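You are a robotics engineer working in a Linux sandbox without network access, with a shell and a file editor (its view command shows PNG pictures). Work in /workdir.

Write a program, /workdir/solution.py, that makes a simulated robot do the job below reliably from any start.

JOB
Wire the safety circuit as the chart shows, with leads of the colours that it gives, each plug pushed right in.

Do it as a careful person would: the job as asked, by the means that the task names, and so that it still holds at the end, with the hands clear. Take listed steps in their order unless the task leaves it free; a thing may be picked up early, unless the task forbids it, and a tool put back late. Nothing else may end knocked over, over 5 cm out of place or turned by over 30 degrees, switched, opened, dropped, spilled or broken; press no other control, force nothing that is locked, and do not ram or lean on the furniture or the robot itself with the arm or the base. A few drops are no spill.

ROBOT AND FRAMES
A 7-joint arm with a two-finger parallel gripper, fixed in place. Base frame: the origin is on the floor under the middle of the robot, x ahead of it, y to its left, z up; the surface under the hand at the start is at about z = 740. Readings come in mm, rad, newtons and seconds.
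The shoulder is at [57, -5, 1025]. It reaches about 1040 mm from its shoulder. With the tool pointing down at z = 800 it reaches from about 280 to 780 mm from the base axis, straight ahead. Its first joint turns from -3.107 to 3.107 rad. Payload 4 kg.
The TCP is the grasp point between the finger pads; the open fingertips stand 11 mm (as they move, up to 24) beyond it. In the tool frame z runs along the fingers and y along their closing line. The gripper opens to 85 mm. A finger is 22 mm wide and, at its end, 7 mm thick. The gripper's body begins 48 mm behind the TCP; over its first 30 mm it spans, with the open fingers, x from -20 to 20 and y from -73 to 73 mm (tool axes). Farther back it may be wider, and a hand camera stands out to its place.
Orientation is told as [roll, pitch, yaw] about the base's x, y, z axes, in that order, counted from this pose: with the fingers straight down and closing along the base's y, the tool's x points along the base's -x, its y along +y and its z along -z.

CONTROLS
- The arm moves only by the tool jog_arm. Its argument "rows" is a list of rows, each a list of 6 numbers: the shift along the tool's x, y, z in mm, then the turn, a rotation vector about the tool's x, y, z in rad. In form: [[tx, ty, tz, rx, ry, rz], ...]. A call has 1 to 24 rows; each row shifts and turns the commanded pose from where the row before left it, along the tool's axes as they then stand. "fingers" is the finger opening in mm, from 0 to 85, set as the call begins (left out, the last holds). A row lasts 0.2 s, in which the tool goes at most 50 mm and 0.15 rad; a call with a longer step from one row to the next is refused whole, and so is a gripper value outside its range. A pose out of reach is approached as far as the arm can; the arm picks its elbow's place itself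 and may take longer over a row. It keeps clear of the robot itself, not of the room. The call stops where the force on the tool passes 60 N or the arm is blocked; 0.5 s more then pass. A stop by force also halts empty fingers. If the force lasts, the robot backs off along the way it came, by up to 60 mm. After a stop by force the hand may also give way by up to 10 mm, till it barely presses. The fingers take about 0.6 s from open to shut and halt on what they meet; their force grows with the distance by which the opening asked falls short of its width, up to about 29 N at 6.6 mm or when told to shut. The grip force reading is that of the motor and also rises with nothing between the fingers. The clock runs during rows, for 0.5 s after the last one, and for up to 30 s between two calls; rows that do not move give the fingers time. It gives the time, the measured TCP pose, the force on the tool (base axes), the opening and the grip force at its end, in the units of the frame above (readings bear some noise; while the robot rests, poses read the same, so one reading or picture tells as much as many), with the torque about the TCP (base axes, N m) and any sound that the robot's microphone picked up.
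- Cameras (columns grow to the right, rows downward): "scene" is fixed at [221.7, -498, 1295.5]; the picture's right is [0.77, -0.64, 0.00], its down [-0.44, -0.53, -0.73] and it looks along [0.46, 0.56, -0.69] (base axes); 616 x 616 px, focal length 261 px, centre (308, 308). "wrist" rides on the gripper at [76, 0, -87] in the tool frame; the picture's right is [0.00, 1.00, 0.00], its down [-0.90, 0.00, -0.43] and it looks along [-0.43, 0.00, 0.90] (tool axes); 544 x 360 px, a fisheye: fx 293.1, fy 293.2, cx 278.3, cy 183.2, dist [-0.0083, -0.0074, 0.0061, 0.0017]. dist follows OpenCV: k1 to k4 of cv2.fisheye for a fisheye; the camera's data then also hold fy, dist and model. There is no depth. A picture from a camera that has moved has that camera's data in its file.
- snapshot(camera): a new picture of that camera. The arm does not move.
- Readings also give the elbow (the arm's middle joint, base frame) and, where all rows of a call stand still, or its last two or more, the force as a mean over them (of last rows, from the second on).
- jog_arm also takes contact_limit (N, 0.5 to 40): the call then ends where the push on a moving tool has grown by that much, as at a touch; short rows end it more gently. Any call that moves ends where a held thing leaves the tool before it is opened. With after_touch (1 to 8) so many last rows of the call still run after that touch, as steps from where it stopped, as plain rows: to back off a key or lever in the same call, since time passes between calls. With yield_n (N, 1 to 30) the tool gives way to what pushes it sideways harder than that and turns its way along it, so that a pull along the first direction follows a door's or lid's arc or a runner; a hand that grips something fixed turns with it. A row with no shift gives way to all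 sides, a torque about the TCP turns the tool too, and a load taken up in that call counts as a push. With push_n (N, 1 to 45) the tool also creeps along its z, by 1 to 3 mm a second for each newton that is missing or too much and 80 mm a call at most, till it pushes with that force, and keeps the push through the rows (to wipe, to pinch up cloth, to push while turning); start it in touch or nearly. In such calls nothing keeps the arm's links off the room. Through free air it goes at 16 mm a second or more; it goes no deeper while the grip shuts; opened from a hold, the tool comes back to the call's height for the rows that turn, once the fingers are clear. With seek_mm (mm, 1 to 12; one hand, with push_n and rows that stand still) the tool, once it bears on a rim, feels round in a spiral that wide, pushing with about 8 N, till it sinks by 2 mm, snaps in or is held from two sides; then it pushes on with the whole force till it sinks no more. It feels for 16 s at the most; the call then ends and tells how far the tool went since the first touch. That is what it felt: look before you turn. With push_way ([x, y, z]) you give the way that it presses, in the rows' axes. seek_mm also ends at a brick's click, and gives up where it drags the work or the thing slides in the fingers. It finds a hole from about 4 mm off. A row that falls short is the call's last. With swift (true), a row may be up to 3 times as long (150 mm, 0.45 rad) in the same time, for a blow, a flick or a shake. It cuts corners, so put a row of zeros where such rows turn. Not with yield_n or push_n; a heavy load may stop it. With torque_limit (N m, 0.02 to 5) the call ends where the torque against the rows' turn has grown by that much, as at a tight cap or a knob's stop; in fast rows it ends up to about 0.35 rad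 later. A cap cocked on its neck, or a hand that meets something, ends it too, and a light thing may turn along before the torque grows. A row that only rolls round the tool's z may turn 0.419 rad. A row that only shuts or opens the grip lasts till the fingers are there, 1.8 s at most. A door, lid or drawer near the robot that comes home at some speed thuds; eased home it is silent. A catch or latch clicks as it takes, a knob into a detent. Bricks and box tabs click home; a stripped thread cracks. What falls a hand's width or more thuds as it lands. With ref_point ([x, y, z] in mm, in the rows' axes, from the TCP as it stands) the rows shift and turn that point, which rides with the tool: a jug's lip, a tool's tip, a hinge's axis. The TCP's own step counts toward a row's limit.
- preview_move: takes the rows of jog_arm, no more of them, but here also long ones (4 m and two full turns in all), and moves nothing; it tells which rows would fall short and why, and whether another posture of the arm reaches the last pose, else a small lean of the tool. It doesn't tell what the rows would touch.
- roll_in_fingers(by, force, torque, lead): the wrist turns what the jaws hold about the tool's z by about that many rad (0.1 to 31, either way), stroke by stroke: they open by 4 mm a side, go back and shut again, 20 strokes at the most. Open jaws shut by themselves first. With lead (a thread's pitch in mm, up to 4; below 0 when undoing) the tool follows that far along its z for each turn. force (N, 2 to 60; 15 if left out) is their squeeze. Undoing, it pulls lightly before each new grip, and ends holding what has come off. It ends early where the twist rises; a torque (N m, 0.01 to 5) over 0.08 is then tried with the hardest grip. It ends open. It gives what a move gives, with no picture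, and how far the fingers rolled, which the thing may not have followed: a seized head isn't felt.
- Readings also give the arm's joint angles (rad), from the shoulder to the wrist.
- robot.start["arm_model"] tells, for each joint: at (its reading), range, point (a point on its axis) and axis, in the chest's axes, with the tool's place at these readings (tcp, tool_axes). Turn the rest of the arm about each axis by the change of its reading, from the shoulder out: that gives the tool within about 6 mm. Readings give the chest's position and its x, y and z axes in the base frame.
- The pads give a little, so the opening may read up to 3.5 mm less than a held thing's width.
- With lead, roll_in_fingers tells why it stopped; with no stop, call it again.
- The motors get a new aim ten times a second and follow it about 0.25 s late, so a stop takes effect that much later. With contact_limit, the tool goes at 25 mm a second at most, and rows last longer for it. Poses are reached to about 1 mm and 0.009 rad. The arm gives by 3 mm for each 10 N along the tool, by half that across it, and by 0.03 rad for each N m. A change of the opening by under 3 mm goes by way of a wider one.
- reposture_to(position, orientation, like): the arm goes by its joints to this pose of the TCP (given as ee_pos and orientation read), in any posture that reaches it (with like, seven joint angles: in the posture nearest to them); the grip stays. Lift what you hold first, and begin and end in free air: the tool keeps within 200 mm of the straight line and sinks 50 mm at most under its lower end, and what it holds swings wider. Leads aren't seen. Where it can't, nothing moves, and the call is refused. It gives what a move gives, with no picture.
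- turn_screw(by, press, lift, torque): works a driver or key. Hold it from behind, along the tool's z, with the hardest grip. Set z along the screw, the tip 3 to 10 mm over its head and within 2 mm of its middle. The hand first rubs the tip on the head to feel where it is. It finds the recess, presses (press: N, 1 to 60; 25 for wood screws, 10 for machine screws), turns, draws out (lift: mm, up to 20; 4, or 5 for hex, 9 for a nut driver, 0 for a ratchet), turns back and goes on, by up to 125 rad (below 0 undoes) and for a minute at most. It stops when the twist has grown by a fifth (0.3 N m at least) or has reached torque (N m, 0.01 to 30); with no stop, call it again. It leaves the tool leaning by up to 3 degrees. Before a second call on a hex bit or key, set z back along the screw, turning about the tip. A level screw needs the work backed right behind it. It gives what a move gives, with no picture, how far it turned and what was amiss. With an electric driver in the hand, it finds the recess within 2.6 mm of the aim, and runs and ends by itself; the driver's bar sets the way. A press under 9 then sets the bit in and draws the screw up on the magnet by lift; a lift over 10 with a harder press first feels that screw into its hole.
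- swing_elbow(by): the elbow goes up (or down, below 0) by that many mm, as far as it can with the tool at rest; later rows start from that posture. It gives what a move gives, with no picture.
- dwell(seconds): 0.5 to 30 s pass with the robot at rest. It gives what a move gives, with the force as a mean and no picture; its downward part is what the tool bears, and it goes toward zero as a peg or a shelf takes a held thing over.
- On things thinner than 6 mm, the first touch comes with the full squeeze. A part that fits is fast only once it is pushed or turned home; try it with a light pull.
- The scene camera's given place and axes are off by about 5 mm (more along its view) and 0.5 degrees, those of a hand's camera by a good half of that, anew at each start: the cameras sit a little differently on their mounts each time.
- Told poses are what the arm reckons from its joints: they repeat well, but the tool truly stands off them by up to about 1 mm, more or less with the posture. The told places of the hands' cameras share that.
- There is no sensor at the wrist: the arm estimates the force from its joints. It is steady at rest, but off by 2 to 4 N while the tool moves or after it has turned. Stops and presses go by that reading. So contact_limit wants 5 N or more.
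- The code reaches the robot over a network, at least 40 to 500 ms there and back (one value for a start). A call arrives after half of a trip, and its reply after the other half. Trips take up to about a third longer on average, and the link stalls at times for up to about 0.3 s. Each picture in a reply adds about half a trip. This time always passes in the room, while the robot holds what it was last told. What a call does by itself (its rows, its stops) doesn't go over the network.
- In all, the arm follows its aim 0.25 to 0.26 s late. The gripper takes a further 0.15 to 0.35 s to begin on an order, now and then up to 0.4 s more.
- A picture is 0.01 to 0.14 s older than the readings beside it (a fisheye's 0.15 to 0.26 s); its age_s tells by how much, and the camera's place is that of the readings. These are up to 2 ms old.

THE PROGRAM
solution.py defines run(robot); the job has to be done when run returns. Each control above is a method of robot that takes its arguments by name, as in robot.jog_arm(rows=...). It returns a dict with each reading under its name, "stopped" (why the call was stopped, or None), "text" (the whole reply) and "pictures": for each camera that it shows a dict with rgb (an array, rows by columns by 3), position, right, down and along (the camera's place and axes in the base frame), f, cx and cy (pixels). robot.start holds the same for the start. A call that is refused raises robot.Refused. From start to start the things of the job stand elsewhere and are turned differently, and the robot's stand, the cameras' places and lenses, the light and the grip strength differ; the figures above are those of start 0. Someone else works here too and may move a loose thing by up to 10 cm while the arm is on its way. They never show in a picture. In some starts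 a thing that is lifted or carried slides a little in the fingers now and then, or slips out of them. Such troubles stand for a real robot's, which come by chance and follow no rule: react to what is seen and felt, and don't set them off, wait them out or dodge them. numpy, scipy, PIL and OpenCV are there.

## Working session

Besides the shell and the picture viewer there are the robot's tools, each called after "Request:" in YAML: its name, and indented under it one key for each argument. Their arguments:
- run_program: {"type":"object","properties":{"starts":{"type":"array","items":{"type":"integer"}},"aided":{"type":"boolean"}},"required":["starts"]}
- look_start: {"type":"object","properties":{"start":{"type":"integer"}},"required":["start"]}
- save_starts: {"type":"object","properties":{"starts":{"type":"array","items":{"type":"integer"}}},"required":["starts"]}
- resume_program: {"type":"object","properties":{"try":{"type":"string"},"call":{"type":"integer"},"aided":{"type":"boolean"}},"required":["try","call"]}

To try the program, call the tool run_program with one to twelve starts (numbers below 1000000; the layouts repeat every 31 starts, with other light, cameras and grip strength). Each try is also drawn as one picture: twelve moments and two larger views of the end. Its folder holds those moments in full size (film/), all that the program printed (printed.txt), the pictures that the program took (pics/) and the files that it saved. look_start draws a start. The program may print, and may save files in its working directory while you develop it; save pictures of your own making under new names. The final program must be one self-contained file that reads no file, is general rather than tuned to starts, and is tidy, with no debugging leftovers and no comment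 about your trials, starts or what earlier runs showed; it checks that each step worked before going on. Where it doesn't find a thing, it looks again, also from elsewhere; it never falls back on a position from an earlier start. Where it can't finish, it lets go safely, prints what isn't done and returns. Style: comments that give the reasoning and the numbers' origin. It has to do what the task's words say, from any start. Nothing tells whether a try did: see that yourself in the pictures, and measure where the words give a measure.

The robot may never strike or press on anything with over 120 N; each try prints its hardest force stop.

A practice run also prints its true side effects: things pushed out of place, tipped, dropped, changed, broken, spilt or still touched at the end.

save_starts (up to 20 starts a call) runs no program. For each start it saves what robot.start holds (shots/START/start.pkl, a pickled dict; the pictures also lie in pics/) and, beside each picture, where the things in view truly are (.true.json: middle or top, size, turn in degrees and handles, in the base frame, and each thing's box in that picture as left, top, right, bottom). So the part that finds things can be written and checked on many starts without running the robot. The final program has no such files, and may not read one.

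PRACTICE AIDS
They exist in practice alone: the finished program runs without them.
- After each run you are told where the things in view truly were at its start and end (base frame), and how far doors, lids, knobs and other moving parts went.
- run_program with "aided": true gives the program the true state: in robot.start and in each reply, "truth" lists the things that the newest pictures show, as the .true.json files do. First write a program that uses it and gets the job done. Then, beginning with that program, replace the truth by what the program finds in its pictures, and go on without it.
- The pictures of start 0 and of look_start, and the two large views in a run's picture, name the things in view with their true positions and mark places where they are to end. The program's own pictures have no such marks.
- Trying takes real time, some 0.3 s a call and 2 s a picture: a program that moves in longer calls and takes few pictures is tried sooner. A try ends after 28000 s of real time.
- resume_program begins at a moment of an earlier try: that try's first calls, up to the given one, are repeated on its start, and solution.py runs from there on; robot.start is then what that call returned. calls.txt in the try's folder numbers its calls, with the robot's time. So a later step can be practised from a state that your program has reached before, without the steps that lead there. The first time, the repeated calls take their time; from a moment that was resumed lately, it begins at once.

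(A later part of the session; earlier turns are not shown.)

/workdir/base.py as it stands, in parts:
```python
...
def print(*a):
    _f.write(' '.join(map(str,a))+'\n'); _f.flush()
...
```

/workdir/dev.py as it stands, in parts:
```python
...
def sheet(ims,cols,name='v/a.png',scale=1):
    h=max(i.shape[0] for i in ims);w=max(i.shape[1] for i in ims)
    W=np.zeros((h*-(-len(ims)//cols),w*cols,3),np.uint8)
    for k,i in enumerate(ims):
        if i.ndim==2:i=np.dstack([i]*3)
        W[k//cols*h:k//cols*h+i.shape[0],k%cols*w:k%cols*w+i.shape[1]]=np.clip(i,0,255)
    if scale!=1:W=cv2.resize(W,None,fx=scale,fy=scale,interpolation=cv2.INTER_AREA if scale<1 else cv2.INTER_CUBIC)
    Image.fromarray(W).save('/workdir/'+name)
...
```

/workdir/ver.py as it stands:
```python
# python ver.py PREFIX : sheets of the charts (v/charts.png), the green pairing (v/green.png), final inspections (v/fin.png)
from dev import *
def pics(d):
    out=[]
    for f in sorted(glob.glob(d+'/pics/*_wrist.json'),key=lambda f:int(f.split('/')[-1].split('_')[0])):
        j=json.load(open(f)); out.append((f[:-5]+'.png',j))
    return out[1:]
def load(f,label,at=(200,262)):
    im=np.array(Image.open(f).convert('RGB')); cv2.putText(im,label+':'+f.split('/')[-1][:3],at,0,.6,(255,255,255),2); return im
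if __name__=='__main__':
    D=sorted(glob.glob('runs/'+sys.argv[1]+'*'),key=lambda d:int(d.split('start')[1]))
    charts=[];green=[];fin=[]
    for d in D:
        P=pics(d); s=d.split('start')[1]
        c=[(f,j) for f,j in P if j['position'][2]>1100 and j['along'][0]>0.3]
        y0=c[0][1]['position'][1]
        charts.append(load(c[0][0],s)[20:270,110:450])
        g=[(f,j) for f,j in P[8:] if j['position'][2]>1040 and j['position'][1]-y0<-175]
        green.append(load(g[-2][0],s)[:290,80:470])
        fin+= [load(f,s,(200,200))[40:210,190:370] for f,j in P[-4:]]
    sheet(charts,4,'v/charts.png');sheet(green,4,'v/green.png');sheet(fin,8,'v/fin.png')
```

View /workdir/v/green.png

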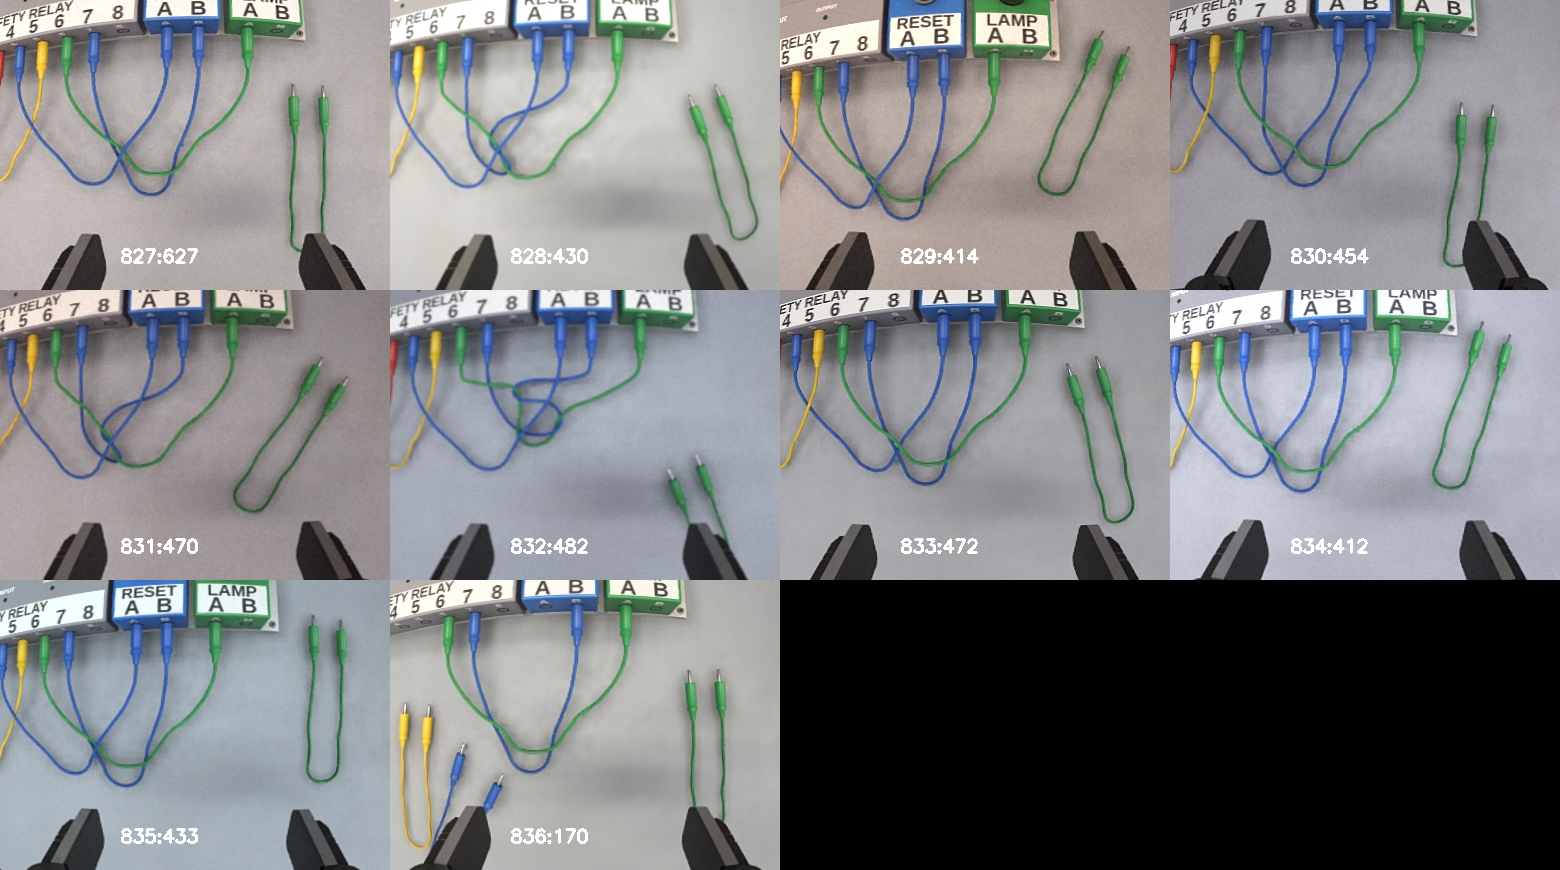

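View /workdir/v/fin.png

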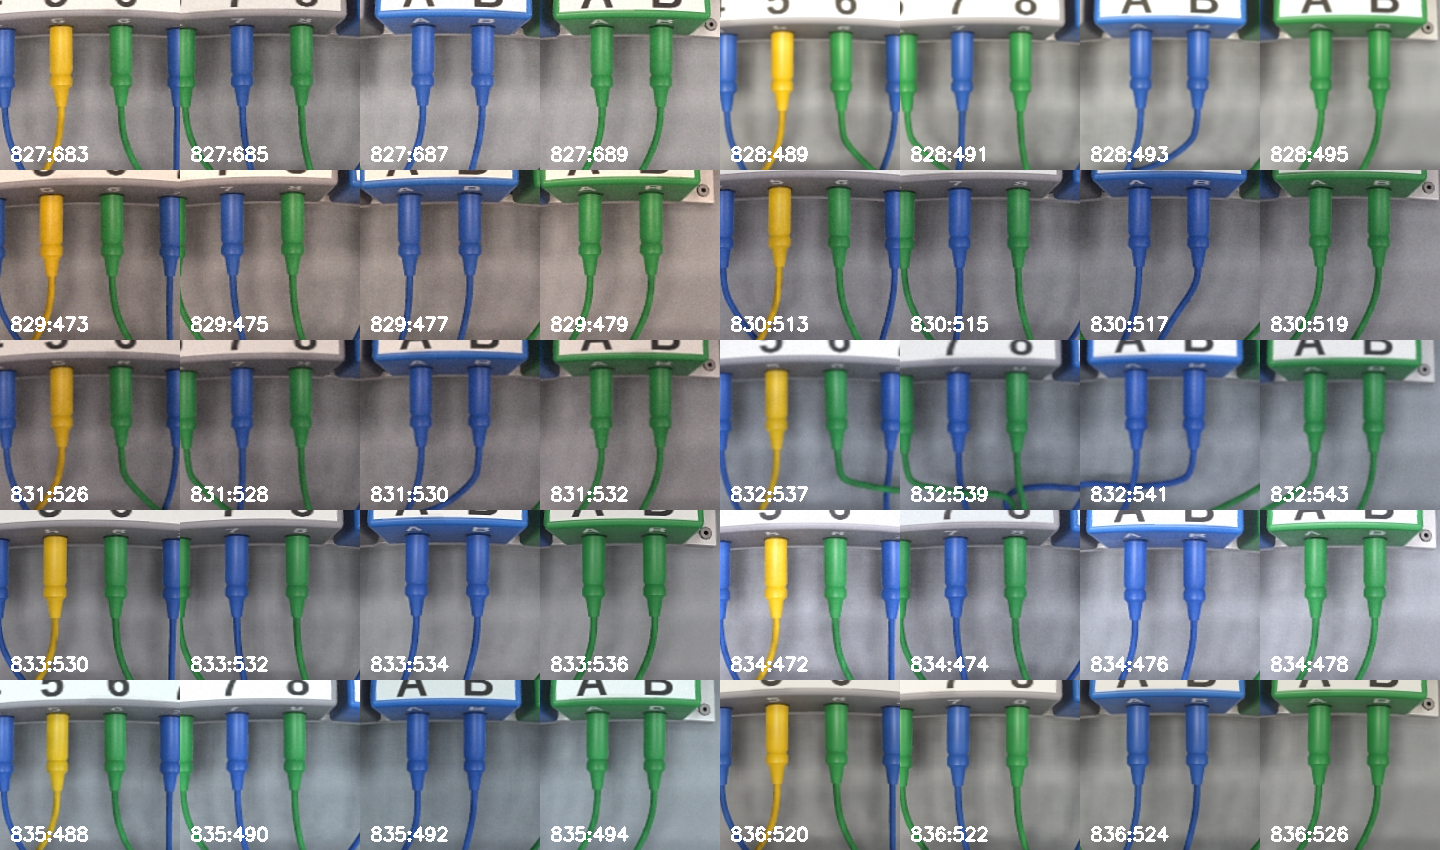

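Request:
run_program:
  starts: [837,838,839,840,841,842,843,844,845,846,847]

```text
start 837: the program ran to its end; ended at 952 s after 445 calls; force stops 0; side effects: none; picture: runs/042_start837/film.png
truly, at the start (base frame, mm): red lead middle [413.0, 405.0, 743.0]; red plug middle [517.0, 358.0, 746.0], turned -124.0 degrees; red plug middle [494.0, 325.0, 746.0], turned -124.0 degrees; red lead middle [400.0, 234.0, 743.0]; red plug middle [509.0, 270.0, 746.0], turned -82.0 degrees; red plug middle [514.0, 230.0, 746.0], turned -82.0 degrees; yellow lead middle [438.0, 176.0, 743.0]; yellow plug middle [552.0, 188.0, 746.0], turned -94.0 degrees; yellow plug middle [549.0, 148.0, 746.0], turned -94.0 degrees; yellow lead middle [433.0, 34.0, 743.0]; yellow plug middle [539.0, 76.0, 746.0], turned -79.0 degrees; yellow plug middle [547.0, 37.0, 746.0], turned -79.0 degrees; blue lead middle [469.0, -90.0, 743.0]; blue plug middle [582.0, -68.0, 746.0], turned -89.0 degrees; blue plug middle [583.0, -108.0, 746.0], turned -89.0 degrees; blue lead middle [468.0, -166.0, 743.0]
truly, at the end (base frame, mm): red lead middle [527.0, 203.0, 761.0]; red plug middle [630.0, 289.0, 774.0], turned -90.0 degrees; red plug middle [630.0, 119.0, 774.0], turned -90.0 degrees; red lead middle [532.0, 152.0, 762.0]; red plug middle [630.0, 255.0, 774.0], turned -90.0 degrees; red plug middle [630.0, 51.0, 774.0], turned -90.0 degrees; yellow lead middle [522.0, 143.0, 758.0]; yellow plug middle [630.0, 202.0, 774.0], turned -90.0 degrees; yellow plug middle [630.0, 85.0, 774.0], turned -90.0 degrees; yellow lead middle [529.0, 77.0, 762.0]; yellow plug middle [630.0, 168.0, 774.0], turned -90.0 degrees; yellow plug middle [630.0, -17.0, 774.0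], turned -90.0 degrees; blue lead middle [529.0, -74.0, 759.0]; blue plug middle [630.0, 17.0, 774.0], turned -90.0 degrees; blue plug middle [631.0, -168.0, 774.0], turned -90.0 degrees; blue lead middle [522.0, -143.0, 759.0]
All wires are made, and each plug was seen to be right in.

start 838: the program ran to its end; ended at 830 s after 448 calls; force stops 0; side effects: none; picture: runs/042_start838/film.png
truly, at the start (base frame, mm): red lead middle [370.0, 339.0, 743.0]; red plug middle [462.0, 407.0, 746.0], turned -64.0 degrees; red plug middle [479.0, 371.0, 746.0], turned -64.0 degrees; red lead middle [450.0, 340.0, 746.0]; red plug middle [566.0, 335.0, 746.0], turned -116.0 degrees; red plug middle [549.0, 299.0, 746.0], turned -116.0 degrees; yellow lead middle [450.0, 178.0, 743.0]; yellow plug middle [555.0, 224.0, 746.0], turned -77.0 degrees; yellow plug middle [564.0, 185.0, 746.0], turned -77.0 degrees; yellow lead middle [452.0, 117.0, 743.0]; yellow plug middle [564.0, 141.0, 746.0], turned -88.0 degrees; yellow plug middle [565.0, 101.0, 746.0], turned -88.0 degrees; blue lead middle [452.0, 20.0, 746.0]; blue plug middle [563.0, 47.0, 746.0], turned -83.0 degrees; blue plug middle [564.0, 28.0, 746.0], turned -82.0 degrees; blue lead middle [486.0, -25.0, 748.0]
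truly, at the end (base frame, mm): red lead middle [528.0, 253.0, 759.0]; red plug middle [630.0, 339.0, 774.0], turned -90.0 degrees; red plug middle [630.0, 169.0, 774.0], turned -90.0 degrees; red lead middle [535.0, 198.0, 762.0]; red plug middle [630.0, 305.0, 774.0], turned -90.0 degrees; red plug middle [630.0, 101.0, 774.0], turned -90.0 degrees; yellow lead middle [522.0, 193.0, 757.0]; yellow plug middle [630.0, 252.0, 774.0], turned -90.0 degrees; yellow plug middle [630.0, 135.0, 774.0], turned -90.0 degrees; yellow lead middle [529.0, 127.0, 762.0]; yellow plug middle [630.0, 218.0, 774.0], turned -90.0 degrees; yellow plug middle [630.0, 33.0, 774.0], turned -90.0 degrees; blue lead middle [529.0, -30.0, 759.0]; blue plug middle [630.0, 67.0, 774.0], turned -90.0 degrees; blue plug middle [630.0, -118.0, 774.0], turned -90.0 degrees; blue lead middle [538.0, -86.0, 761.0]
All wires are made, and each plug was seen to be right in.

start 839: the program ran to its end; ended at 803 s after 424 calls; force stops 0; side effects: none; picture: runs/042_start839/film.png
truly, at the start (base frame, mm): red lead middle [353.0, 510.0, 743.0]; red plug middle [466.0, 490.0, 746.0], turned -110.0 degrees; red plug middle [452.0, 452.0, 746.0], turned -110.0 degrees; red lead middle [410.0, 391.0, 743.0]; red plug middle [524.0, 384.0, 746.0], turned -104.0 degrees; red plug middle [515.0, 345.0, 746.0], turned -104.0 degrees; yellow lead middle [429.0, 230.0, 743.0]; yellow plug middle [536.0, 271.0, 746.0], turned -79.0 degrees; yellow plug middle [544.0, 232.0, 746.0], turned -79.0 degrees; yellow lead middle [411.0, 80.0, 743.0]; yellow plug middle [519.0, 117.0, 746.0], turned -82.0 degrees; yellow plug middle [525.0, 77.0, 746.0], turned -82.0 degrees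; blue lead middle [416.0, 0.0, 743.0]; blue plug middle [525.0, 37.0, 746.0], turned -81.0 degrees; blue plug middle [531.0, -2.0, 746.0], turned -81.0 degrees; blue lead middle [414.0, -63.0, 743.0]
truly, at the end (base frame, mm): red lead middle [477.0, 302.0, 762.0]; red plug middle [580.0, 389.0, 774.0], turned -90.0 degrees; red plug middle [580.0, 219.0, 774.0], turned -90.0 degrees; red lead middle [483.0, 252.0, 763.0]; red plug middle [580.0, 355.0, 774.0], turned -90.0 degrees; red plug middle [580.0, 151.0, 774.0], turned -90.0 degrees; yellow lead middle [472.0, 243.0, 758.0]; yellow plug middle [580.0, 302.0, 774.0], turned -90.0 degrees; yellow plug middle [580.0, 185.0, 774.0], turned -90.0 degrees; yellow lead middle [479.0, 177.0, 762.0]; yellow plug middle [580.0, 268.0, 774.0], turned -90.0 degrees; yellow plug middle [580.0, 83.0, 774.0], turned -90.0 degrees; blue lead middle [479.0, 27.0, 760.0]; blue plug middle [580.0, 117.0, 774.0], turned -90.0 degrees; blue plug middle [580.0, -68.0, 774.0], turned -91.0 degrees; blue lead middle [471.0, -42.0, 760.0]
All wires are made, and each plug was seen to be right in.

start 840: the program ran to its end; ended at 863 s after 441 calls; force stops 0; side effects: none; picture: runs/042_start840/film.png
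truly, at the start (base frame, mm): red lead middle [592.0, 382.0, 743.0]; red plug middle [689.0, 323.0, 746.0], turned -111.0 degrees; red lead middle [390.0, 183.0, 745.0]; red plug middle [503.0, 212.0, 746.0], turned -82.0 degrees; red plug middle [500.0, 179.0, 746.0], turned -85.0 degrees; yellow lead middle [405.0, 139.0, 743.0]; yellow plug middle [519.0, 121.0, 746.0], turned -109.0 degrees; yellow plug middle [504.0, 85.0, 746.0], turned -104.0 degrees; yellow lead middle [416.0, -1.0, 743.0]; yellow plug middle [529.0, 17.0, 746.0], turned -91.0 degrees; yellow plug middle [528.0, -23.0, 746.0], turned -91.0 degrees; blue lead middle [405.0, -112.0, 743.0]; blue plug middle [511.0, -67.0, 746.0], turned -77.0 degrees; blue plug middle [520.0, -106.0, 746.0], turned -77.0 degrees; blue lead middle [387.0, -233.0, 743.0]; blue plug middle [490.0, -182.0, 746.0], turned -73.0 degrees
truly, at the end (base frame, mm): red lead middle [527.0, 153.0, 761.0]; red plug middle [630.0, 239.0, 774.0], turned -90.0 degrees; red plug middle [630.0, 69.0, 774.0], turned -90.0 degrees; red lead middle [533.0, 103.0, 763.0]; red plug middle [630.0, 205.0, 774.0], turned -90.0 degrees; red plug middle [630.0, 1.0, 774.0], turned -90.0 degrees; yellow lead middle [522.0, 94.0, 758.0]; yellow plug middle [630.0, 152.0, 774.0], turned -90.0 degrees; yellow plug middle [630.0, 35.0, 774.0], turned -90.0 degrees; yellow lead middle [529.0, 28.0, 762.0]; yellow plug middle [630.0, 118.0, 774.0], turned -90.0 degrees; yellow plug middle [631.0, -67.0, 774.0], turned -90.0 degrees; blue lead middle [528.0, -127.0, 765.0]; blue plug middle [631.0, -33.0, 774.0], turned -90.0 degrees; blue plug middle [631.0, -218.0, 774.0], turned -90.0 degrees; blue lead middle [523.0, -194.0, 756.0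]
All wires are made, and each plug was seen to be right in.

start 841: the program ran to its end; ended at 801 s after 431 calls; force stops 0; side effects: none; picture: runs/042_start841/film.png
truly, at the start (base frame, mm): red lead middle [472.0, 445.0, 743.0]; red plug middle [585.0, 467.0, 746.0], turned -89.0 degrees; red plug middle [585.0, 427.0, 746.0], turned -89.0 degrees; red lead middle [331.0, 266.0, 743.0]; red plug middle [428.0, 328.0, 746.0], turned -67.0 degrees; red plug middle [443.0, 291.0, 746.0], turned -67.0 degrees; yellow lead middle [419.0, 222.0, 743.0]; yellow plug middle [531.0, 241.0, 746.0], turned -91.0 degrees; yellow plug middle [531.0, 201.0, 746.0], turned -91.0 degrees; yellow lead middle [385.0, 49.0, 743.0]; yellow plug middle [492.0, 88.0, 746.0], turned -80.0 degrees; yellow plug middle [499.0, 48.0, 746.0], turned -80.0 degrees; blue lead middle [395.0, -36.0, 743.0]; blue plug middle [507.0, -8.0, 746.0], turned -86.0 degrees; blue plug middle [510.0, -48.0, 746.0], turned -86.0 degrees; blue lead middle [421.0, -133.0, 743.0]
truly, at the end (base frame, mm): red lead middle [477.0, 252.0, 762.0]; red plug middle [580.0, 339.0, 774.0], turned -89.0 degrees; red plug middle [580.0, 169.0, 774.0], turned -90.0 degrees; red lead middle [483.0, 202.0, 763.0]; red plug middle [580.0, 305.0, 774.0], turned -90.0 degrees; red plug middle [580.0, 101.0, 774.0], turned -90.0 degrees; yellow lead middle [472.0, 193.0, 758.0]; yellow plug middle [580.0, 252.0, 774.0], turned -90.0 degrees; yellow plug middle [580.0, 135.0, 774.0], turned -90.0 degrees; yellow lead middle [479.0, 127.0, 763.0]; yellow plug middle [580.0, 218.0, 774.0], turned -90.0 degrees; yellow plug middle [580.0, 33.0, 774.0], turned -90.0 degrees;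 blue lead middle [479.0, -22.0, 764.0]; blue plug middle [580.0, 67.0, 774.0], turned -90.0 degrees; blue plug middle [580.0, -118.0, 774.0], turned -90.0 degrees; blue lead middle [472.0, -93.0, 758.0]
All wires are made, and each plug was seen to be right in.

start 842: the program ran to its end; ended at 740 s after 426 calls; force stops 0; side effects: none; picture: runs/042_start842/film.png
truly, at the start (base frame, mm): red lead middle [459.0, 432.0, 743.0]; red plug middle [570.0, 467.0, 746.0], turned -78.0 degrees; red plug middle [569.0, 433.0, 746.0], turned -79.0 degrees; red lead middle [490.0, 366.0, 743.0]; red plug middle [604.0, 372.0, 746.0], turned -93.0 degrees; red plug middle [599.0, 334.0, 746.0], turned -97.0 degrees; yellow lead middle [524.0, 221.0, 743.0]; yellow plug middle [627.0, 271.0, 746.0], turned -74.0 degrees; yellow plug middle [638.0, 232.0, 746.0], turned -74.0 degrees; yellow lead middle [461.0, 128.0, 743.0]; yellow plug middle [575.0, 132.0, 746.0], turned -99.0 degrees; yellow plug middle [569.0, 92.0, 746.0], turned -99.0 degrees; blue lead middle [468.0, 13.0, 743.0]; blue plug middle [576.0, 52.0, 746.0], turned -80.0 degrees; blue plug middle [583.0, 13.0, 746.0], turned -80.0 degrees; blue lead middle [465.0, -55.0, 743.0]
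truly, at the end (base frame, mm): red lead middle [578.0, 303.0, 761.0]; red plug middle [680.0, 389.0, 774.0], turned -90.0 degrees; red plug middle [680.0, 219.0, 774.0], turned -90.0 degrees; red lead middle [583.0, 253.0, 761.0]; red plug middle [680.0, 355.0, 774.0], turned -90.0 degrees; red plug middle [680.0, 151.0, 774.0], turned -90.0 degrees; yellow lead middle [573.0, 243.0, 757.0]; yellow plug middle [680.0, 302.0, 774.0], turned -90.0 degrees; yellow plug middle [680.0, 185.0, 774.0], turned -90.0 degrees; yellow lead middle [580.0, 177.0, 759.0]; yellow plug middle [680.0, 268.0, 774.0], turned -90.0 degrees; yellow plug middle [680.0, 83.0, 774.0], turned -90.0 degrees; blue lead middle [578.0, 24.0, 762.0]; blue plug middle [680.0, 117.0, 774.0], turned -90.0 degrees; blue plug middle [680.0, -68.0, 774.0], turned -90.0 degrees; blue lead middle [572.0, -42.0, 757.0]
All wires are made, and each plug was seen to be right in.

start 843: the program ran to its end; ended at 815 s after 447 calls; force stops 0; side effects: none; picture: runs/042_start843/film.png
truly, at the start (base frame, mm): red lead middle [437.0, 475.0, 743.0]; red plug middle [551.0, 475.0, 746.0], turned -100.0 degrees; red plug middle [544.0, 436.0, 746.0], turned -100.0 degrees; red lead middle [470.0, 365.0, 743.0]; red plug middle [584.0, 359.0, 746.0], turned -103.0 degrees; red plug middle [574.0, 320.0, 746.0], turned -103.0 degrees; yellow lead middle [457.0, 239.0, 744.0]; yellow plug middle [569.0, 276.0, 746.0], turned -80.0 degrees; yellow plug middle [568.0, 234.0, 746.0], turned -83.0 degrees; yellow lead middle [471.0, 192.0, 744.0]; yellow plug middle [580.0, 160.0, 746.0], turned -113.0 degrees; yellow plug middle [566.0, 128.0, 746.0], turned -114.0 degrees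; blue lead middle [445.0, 40.0, 743.0]; blue plug middle [559.0, 37.0, 746.0], turned -101.0 degrees; blue plug middle [552.0, -2.0, 746.0], turned -101.0 degrees; blue lead middle [418.0, -73.0, 743.0]
truly, at the end (base frame, mm): red lead middle [528.0, 303.0, 759.0]; red plug middle [630.0, 389.0, 774.0], turned -90.0 degrees; red plug middle [630.0, 219.0, 774.0], turned -90.0 degrees; red lead middle [532.0, 252.0, 764.0]; red plug middle [630.0, 355.0, 774.0], turned -90.0 degrees; red plug middle [630.0, 151.0, 774.0], turned -90.0 degrees; yellow lead middle [523.0, 238.0, 756.0]; yellow plug middle [630.0, 302.0, 774.0], turned -90.0 degrees; yellow plug middle [630.0, 185.0, 774.0], turned -90.0 degrees; yellow lead middle [551.0, 180.0, 763.0]; yellow plug middle [630.0, 84.0, 774.0], turned -91.0 degrees; yellow plug middle [630.0, 268.0, 774.0], turned 90.0 degrees; blue lead middle [528.0, 24.0, 764.0]; blue plug middle [630.0, 117.0, 774.0], turned -90.0 degrees; blue plug middle [630.0, -68.0, 774.0], turned -90.0 degrees; blue lead middle [522.0, -43.0, 758.0]
All wires are made, and each plug was seen to be right in.

start 844: the program ran to its end; ended at 752 s after 430 calls; force stops 0; side effects: none; picture: runs/042_start844/film.png
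truly, at the start (base frame, mm): red lead middle [469.0, 470.0, 743.0]; red plug middle [580.0, 444.0, 746.0], turned -113.0 degrees; red plug middle [564.0, 407.0, 746.0], turned -113.0 degrees; red lead middle [438.0, 364.0, 743.0]; red plug middle [552.0, 351.0, 746.0], turned -107.0 degrees; red plug middle [540.0, 313.0, 746.0], turned -107.0 degrees; yellow lead middle [398.0, 208.0, 743.0]; yellow plug middle [510.0, 232.0, 746.0], turned -88.0 degrees; yellow plug middle [511.0, 192.0, 746.0], turned -88.0 degrees; yellow lead middle [478.0, 47.0, 743.0]; yellow plug middle [590.0, 71.0, 746.0], turned -89.0 degrees; yellow plug middle [591.0, 31.0, 746.0], turned -89.0 degrees; blue lead middle [428.0, -23.0, 743.0]; blue plug middle [541.0, -2.0, 746.0], turned -90.0 degrees; blue plug middle [541.0, -42.0, 746.0], turned -90.0 degrees; blue lead middle [416.0, -84.0, 743.0]
truly, at the end (base frame, mm): red lead middle [527.0, 253.0, 761.0]; red plug middle [630.0, 339.0, 774.0], turned -90.0 degrees; red plug middle [630.0, 169.0, 774.0], turned -90.0 degrees; red lead middle [533.0, 203.0, 763.0]; red plug middle [630.0, 305.0, 774.0], turned -90.0 degrees; red plug middle [630.0, 101.0, 774.0], turned -90.0 degrees; yellow lead middle [522.0, 191.0, 757.0]; yellow plug middle [630.0, 252.0, 774.0], turned -90.0 degrees; yellow plug middle [630.0, 135.0, 774.0], turned -90.0 degrees; yellow lead middle [530.0, 127.0, 759.0]; yellow plug middle [630.0, 218.0, 774.0], turned -90.0 degrees; yellow plug middle [630.0, 33.0, 774.0], turned -90.0 degrees; blue lead middle [528.0, -27.0, 763.0]; blue plug middle [630.0, 67.0, 774.0], turned -90.0 degrees; blue plug middle [631.0, -118.0, 774.0], turned -90.0 degrees; blue lead middle [522.0, -92.0, 757.0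]
All wires are made, and each plug was seen to be right in.

start 845: the program ran to its end; ended at 827 s after 437 calls; force stops 0; side effects: none; picture: runs/042_start845/film.png
truly, at the start (base frame, mm): red lead middle [404.0, 497.0, 743.0]; red plug middle [514.0, 466.0, 746.0], turned -116.0 degrees; red plug middle [496.0, 430.0, 746.0], turned -116.0 degrees; red lead middle [432.0, 352.0, 743.0]; red plug middle [544.0, 378.0, 746.0], turned -87.0 degrees; red plug middle [545.0, 338.0, 746.0], turned -87.0 degrees; yellow lead middle [420.0, 267.0, 743.0]; yellow plug middle [530.0, 300.0, 746.0], turned -84.0 degrees; yellow plug middle [534.0, 260.0, 746.0], turned -84.0 degrees; yellow lead middle [380.0, 100.0, 743.0]; yellow plug middle [486.0, 143.0, 746.0], turned -78.0 degrees; yellow plug middle [494.0, 104.0, 746.0], turned -78.0 degrees; blue lead middle [382.0, 34.0, 743.0]; blue plug middle [496.0, 38.0, 746.0], turned -98.0 degrees; blue plug middle [491.0, -2.0, 746.0], turned -98.0 degrees; blue lead middle [398.0, -37.0, 743.0]
truly, at the end (base frame, mm): red lead middle [477.0, 302.0, 761.0]; red plug middle [580.0, 389.0, 774.0], turned -90.0 degrees; red plug middle [580.0, 219.0, 774.0], turned -90.0 degrees; red lead middle [483.0, 253.0, 763.0]; red plug middle [580.0, 355.0, 774.0], turned -90.0 degrees; red plug middle [580.0, 151.0, 774.0], turned -90.0 degrees; yellow lead middle [472.0, 243.0, 758.0]; yellow plug middle [580.0, 302.0, 774.0], turned -90.0 degrees; yellow plug middle [580.0, 185.0, 774.0], turned -90.0 degrees; yellow lead middle [479.0, 178.0, 761.0]; yellow plug middle [580.0, 268.0, 774.0], turned -90.0 degrees; yellow plug middle [580.0, 83.0, 774.0], turned -90.0 degrees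; blue lead middle [478.0, 24.0, 763.0]; blue plug middle [580.0, 117.0, 774.0], turned -90.0 degrees; blue plug middle [580.0, -68.0, 774.0], turned -90.0 degrees; blue lead middle [472.0, -43.0, 758.0]
All wires are made, and each plug was seen to be right in.

start 846: the program ran to its end; ended at 1394 s after 605 calls; force stops 0; side effects: none; picture: runs/042_start846/film.png
truly, at the start (base frame, mm): red lead middle [433.0, 404.0, 743.0]; red plug middle [532.0, 460.0, 746.0], turned -71.0 degrees; red plug middle [546.0, 423.0, 746.0], turned -71.0 degrees; red lead middle [453.0, 310.0, 743.0]; red plug middle [555.0, 361.0, 746.0], turned -74.0 degrees; red plug middle [566.0, 322.0, 746.0], turned -74.0 degrees; yellow lead middle [422.0, 229.0, 744.0]; yellow plug middle [536.0, 269.0, 746.0], turned -79.0 degrees; yellow plug middle [526.0, 239.0, 747.0], turned -70.0 degrees; yellow lead middle [467.0, 179.0, 745.0]; yellow plug middle [579.0, 186.0, 746.0], turned -98.0 degrees; yellow plug middle [580.0, 149.0, 746.0], turned -97.0 degrees; blue lead middle [436.0, 8.0, 744.0]; blue plug middle [531.0, 75.0, 746.0], turned -61.0 degrees; blue plug middle [539.0, 49.0, 746.0], turned -60.0 degrees; blue lead middle [471.0, -40.0, 744.0]
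truly, at the end (base frame, mm): red lead middle [528.0, 302.0, 760.0]; red plug middle [630.0, 389.0, 774.0], turned -90.0 degrees; red plug middle [630.0, 219.0, 774.0], turned -90.0 degrees; red lead middle [534.0, 251.0, 761.0]; red plug middle [630.0, 355.0, 774.0], turned -90.0 degrees; red plug middle [630.0, 151.0, 774.0], turned -90.0 degrees; yellow lead middle [535.0, 259.0, 760.0]; yellow plug middle [630.0, 185.0, 774.0], turned 90.0 degrees; yellow plug middle [630.0, 302.0, 774.0], turned -90.0 degrees; yellow lead middle [530.0, 174.0, 760.0]; yellow plug middle [630.0, 268.0, 774.0], turned -90.0 degrees; yellow plug middle [630.0, 83.0, 774.0], turned -90.0 degrees; blue lead middle [529.0, 17.0, 760.0]; blue plug middle [630.0, 117.0, 774.0], turned -90.0 degrees; blue plug middle [630.0, -68.0, 774.0], turned -90.0 degrees; blue lead middle [533.0, -46.0, 760.0]
truly, parts that move: trainer reset button slides from 0 (shut) to 4 (open) mm: -0 at the start, -0 to -0 on the way, -0 at the end
With a yellow lead, a finger came down on something.
With a yellow lead, a finger came down on something.
With a yellow lead, a finger came down on something.
All wires are made, and each plug was seen to be right in.

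start 847: the program ran to its end; ended at 854 s after 463 calls; force stops 0; side effects: none; picture: runs/042_start847/film.png
truly, at the start (base frame, mm): red lead middle [538.0, 528.0, 743.0]; red plug middle [650.0, 505.0, 746.0], turned -112.0 degrees; red plug middle [635.0, 468.0, 746.0], turned -112.0 degrees; red lead middle [508.0, 335.0, 743.0]; red plug middle [619.0, 364.0, 746.0], turned -86.0 degrees; red plug middle [622.0, 324.0, 746.0], turned -86.0 degrees; yellow lead middle [469.0, 279.0, 743.0]; yellow plug middle [583.0, 283.0, 746.0], turned -98.0 degrees; yellow plug middle [578.0, 244.0, 746.0], turned -98.0 degrees; yellow lead middle [485.0, 108.0, 743.0]; yellow plug middle [595.0, 140.0, 746.0], turned -84.0 degrees; yellow plug middle [599.0, 100.0, 746.0], turned -84.0 degrees; blue lead middle [529.0, 26.0, 743.0]; blue plug middle [642.0, 45.0, 746.0], turned -91.0 degrees; blue plug middle [642.0, 5.0, 746.0], turned -91.0 degrees; blue lead middle [422.0, -17.0, 743.0]
truly, at the end (base frame, mm): red lead middle [577.0, 303.0, 762.0]; red plug middle [680.0, 389.0, 774.0], turned -90.0 degrees; red plug middle [680.0, 220.0, 774.0], turned -91.0 degrees; red lead middle [583.0, 253.0, 763.0]; red plug middle [680.0, 355.0, 774.0], turned -90.0 degrees; red plug middle [680.0, 151.0, 774.0], turned -90.0 degrees; yellow lead middle [572.0, 243.0, 758.0]; yellow plug middle [680.0, 302.0, 774.0], turned -90.0 degrees; yellow plug middle [680.0, 185.0, 774.0], turned -90.0 degrees; yellow lead middle [579.0, 178.0, 761.0]; yellow plug middle [680.0, 268.0, 774.0], turned -90.0 degrees; yellow plug middle [680.0, 83.0, 774.0], turned -90.0 degrees; blue lead middle [579.0, 25.0, 760.0]; blue plug middle [680.0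, 117.0, 774.0], turned -90.0 degrees; blue plug middle [681.0, -68.0, 774.0], turned -90.0 degrees; blue lead middle [571.0, -41.0, 760.0]
All wires are made, and each plug was seen to be right in.
```

```bash
cd /workdir && python - <<'E'
from ver import *
d='runs/041_start827'
P=pics(d)
sel=[(f,j) for f,j in P[8:] if j['position'][2]>1040 and j['position'][1]>200]
print([(f.split('/')[-1][:3],[round(v) for v in j['position']]) for f,j in sel])
sheet([load(f,'827')[:330,90:470] for f,j in sel[:16]],4,'v/g827.png')
E
```

```text
[('024', [416, 302, 1088]), ('108', [414, 300, 1089]), ('129', [414, 274, 1090]), ('157', [481, 222, 1089]), ('181', [481, 222, 1090]), ('207', [482, 204, 1090]), ('233', [483, 204, 1089]), ('251', [482, 205, 1089]), ('269', [482, 205, 1089]), ('287', [481, 204, 1090]), ('320', [483, 204, 1090]), ('338', [482, 204, 1089]), ('385', [482, 221, 1089])]
```

View /workdir/v/g827.png

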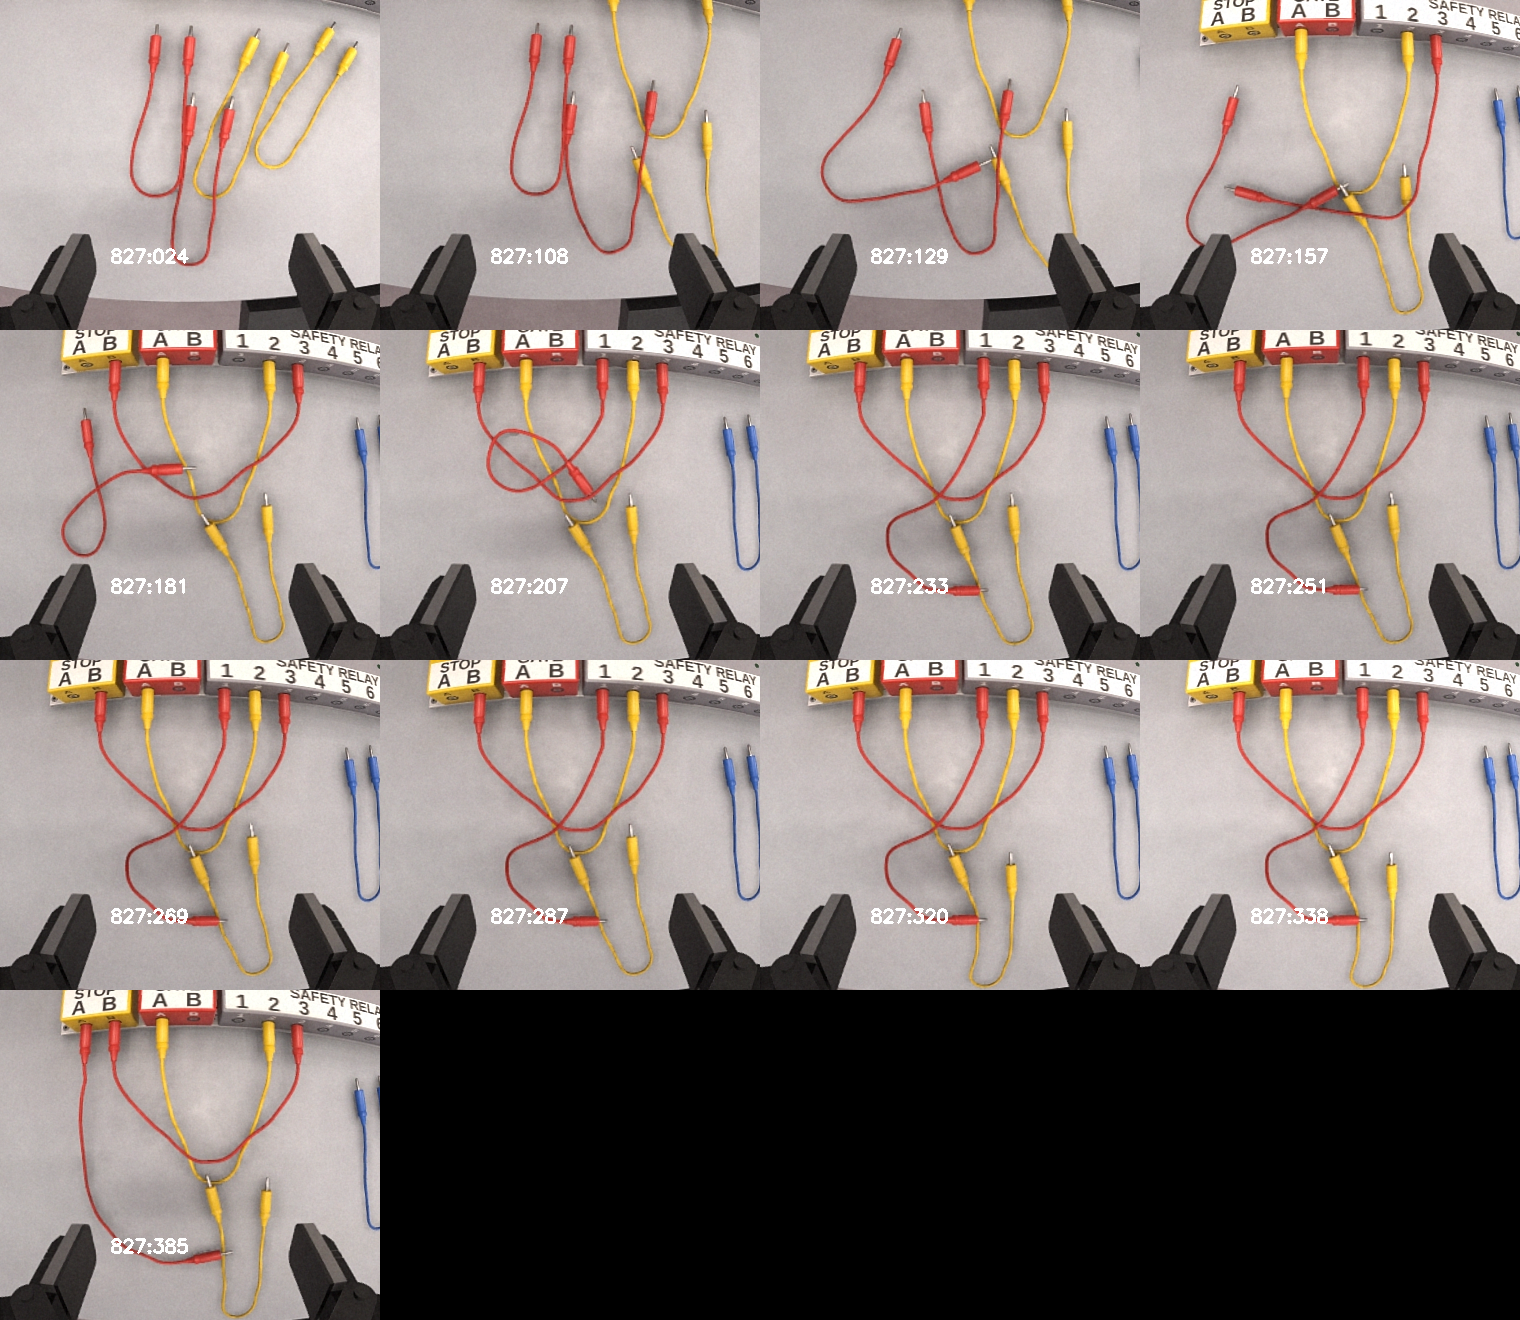

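```bash
cd /workdir && python ver.py 042; python - <<'E'
from ver import *
d='runs/042_start846'
P=pics(d)
sel=[(f,j) for f,j in P[8:] if j['position'][2]>1040]
print([(f.split('/')[-1][:3],[round(v) for v in j['position']]) for f,j in sel])
sel=[(f,j) for f,j in sel if j['position'][1]<100]
sheet([load(f,'846')[:300,80:480] for f,j in sel[:20]],4,'v/g846.png')
E
```

```text
[('025', [512, 98, 1180]), ('028', [465, 358, 1091]), ('030', [480, 209, 1090]), ('033', [485, 6, 1090]), ('036', [564, -214, 1089]), ('059', [485, 4, 1089]), ('089', [531, -15, 1090]), ('115', [531, -15, 1089]), ('142', [532, -16, 1090]), ('167', [480, 208, 1089]), ('187', [481, 208, 1090]), ('209', [364, 218, 1090]), ('232', [362, 218, 1090]), ('247', [362, 219, 1090]), ('275', [364, 259, 1090]), ('277', [387, 303, 1130]), ('279', [307, 203, 1131]), ('306', [531, 239, 1090]), ('331', [532, 202, 1089]), ('354', [531, 242, 1090]), ('378', [532, 192, 1090]), ('403', [466, 358, 1089]), ('428', [465, 359, 1090]), ('453', [446, 359, 1090]), ('477', [531, 306, 1089]), ('503', [566, -204, 1090]), ('505', [596, -156, 1130]), ('530', [566, -142, 1090]), ('555', [532, 305, 1090]), ('577', [531, 305, 1090]), ('600', [564, -141, 1091]), ('625', [563, -142, 1090])]
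```

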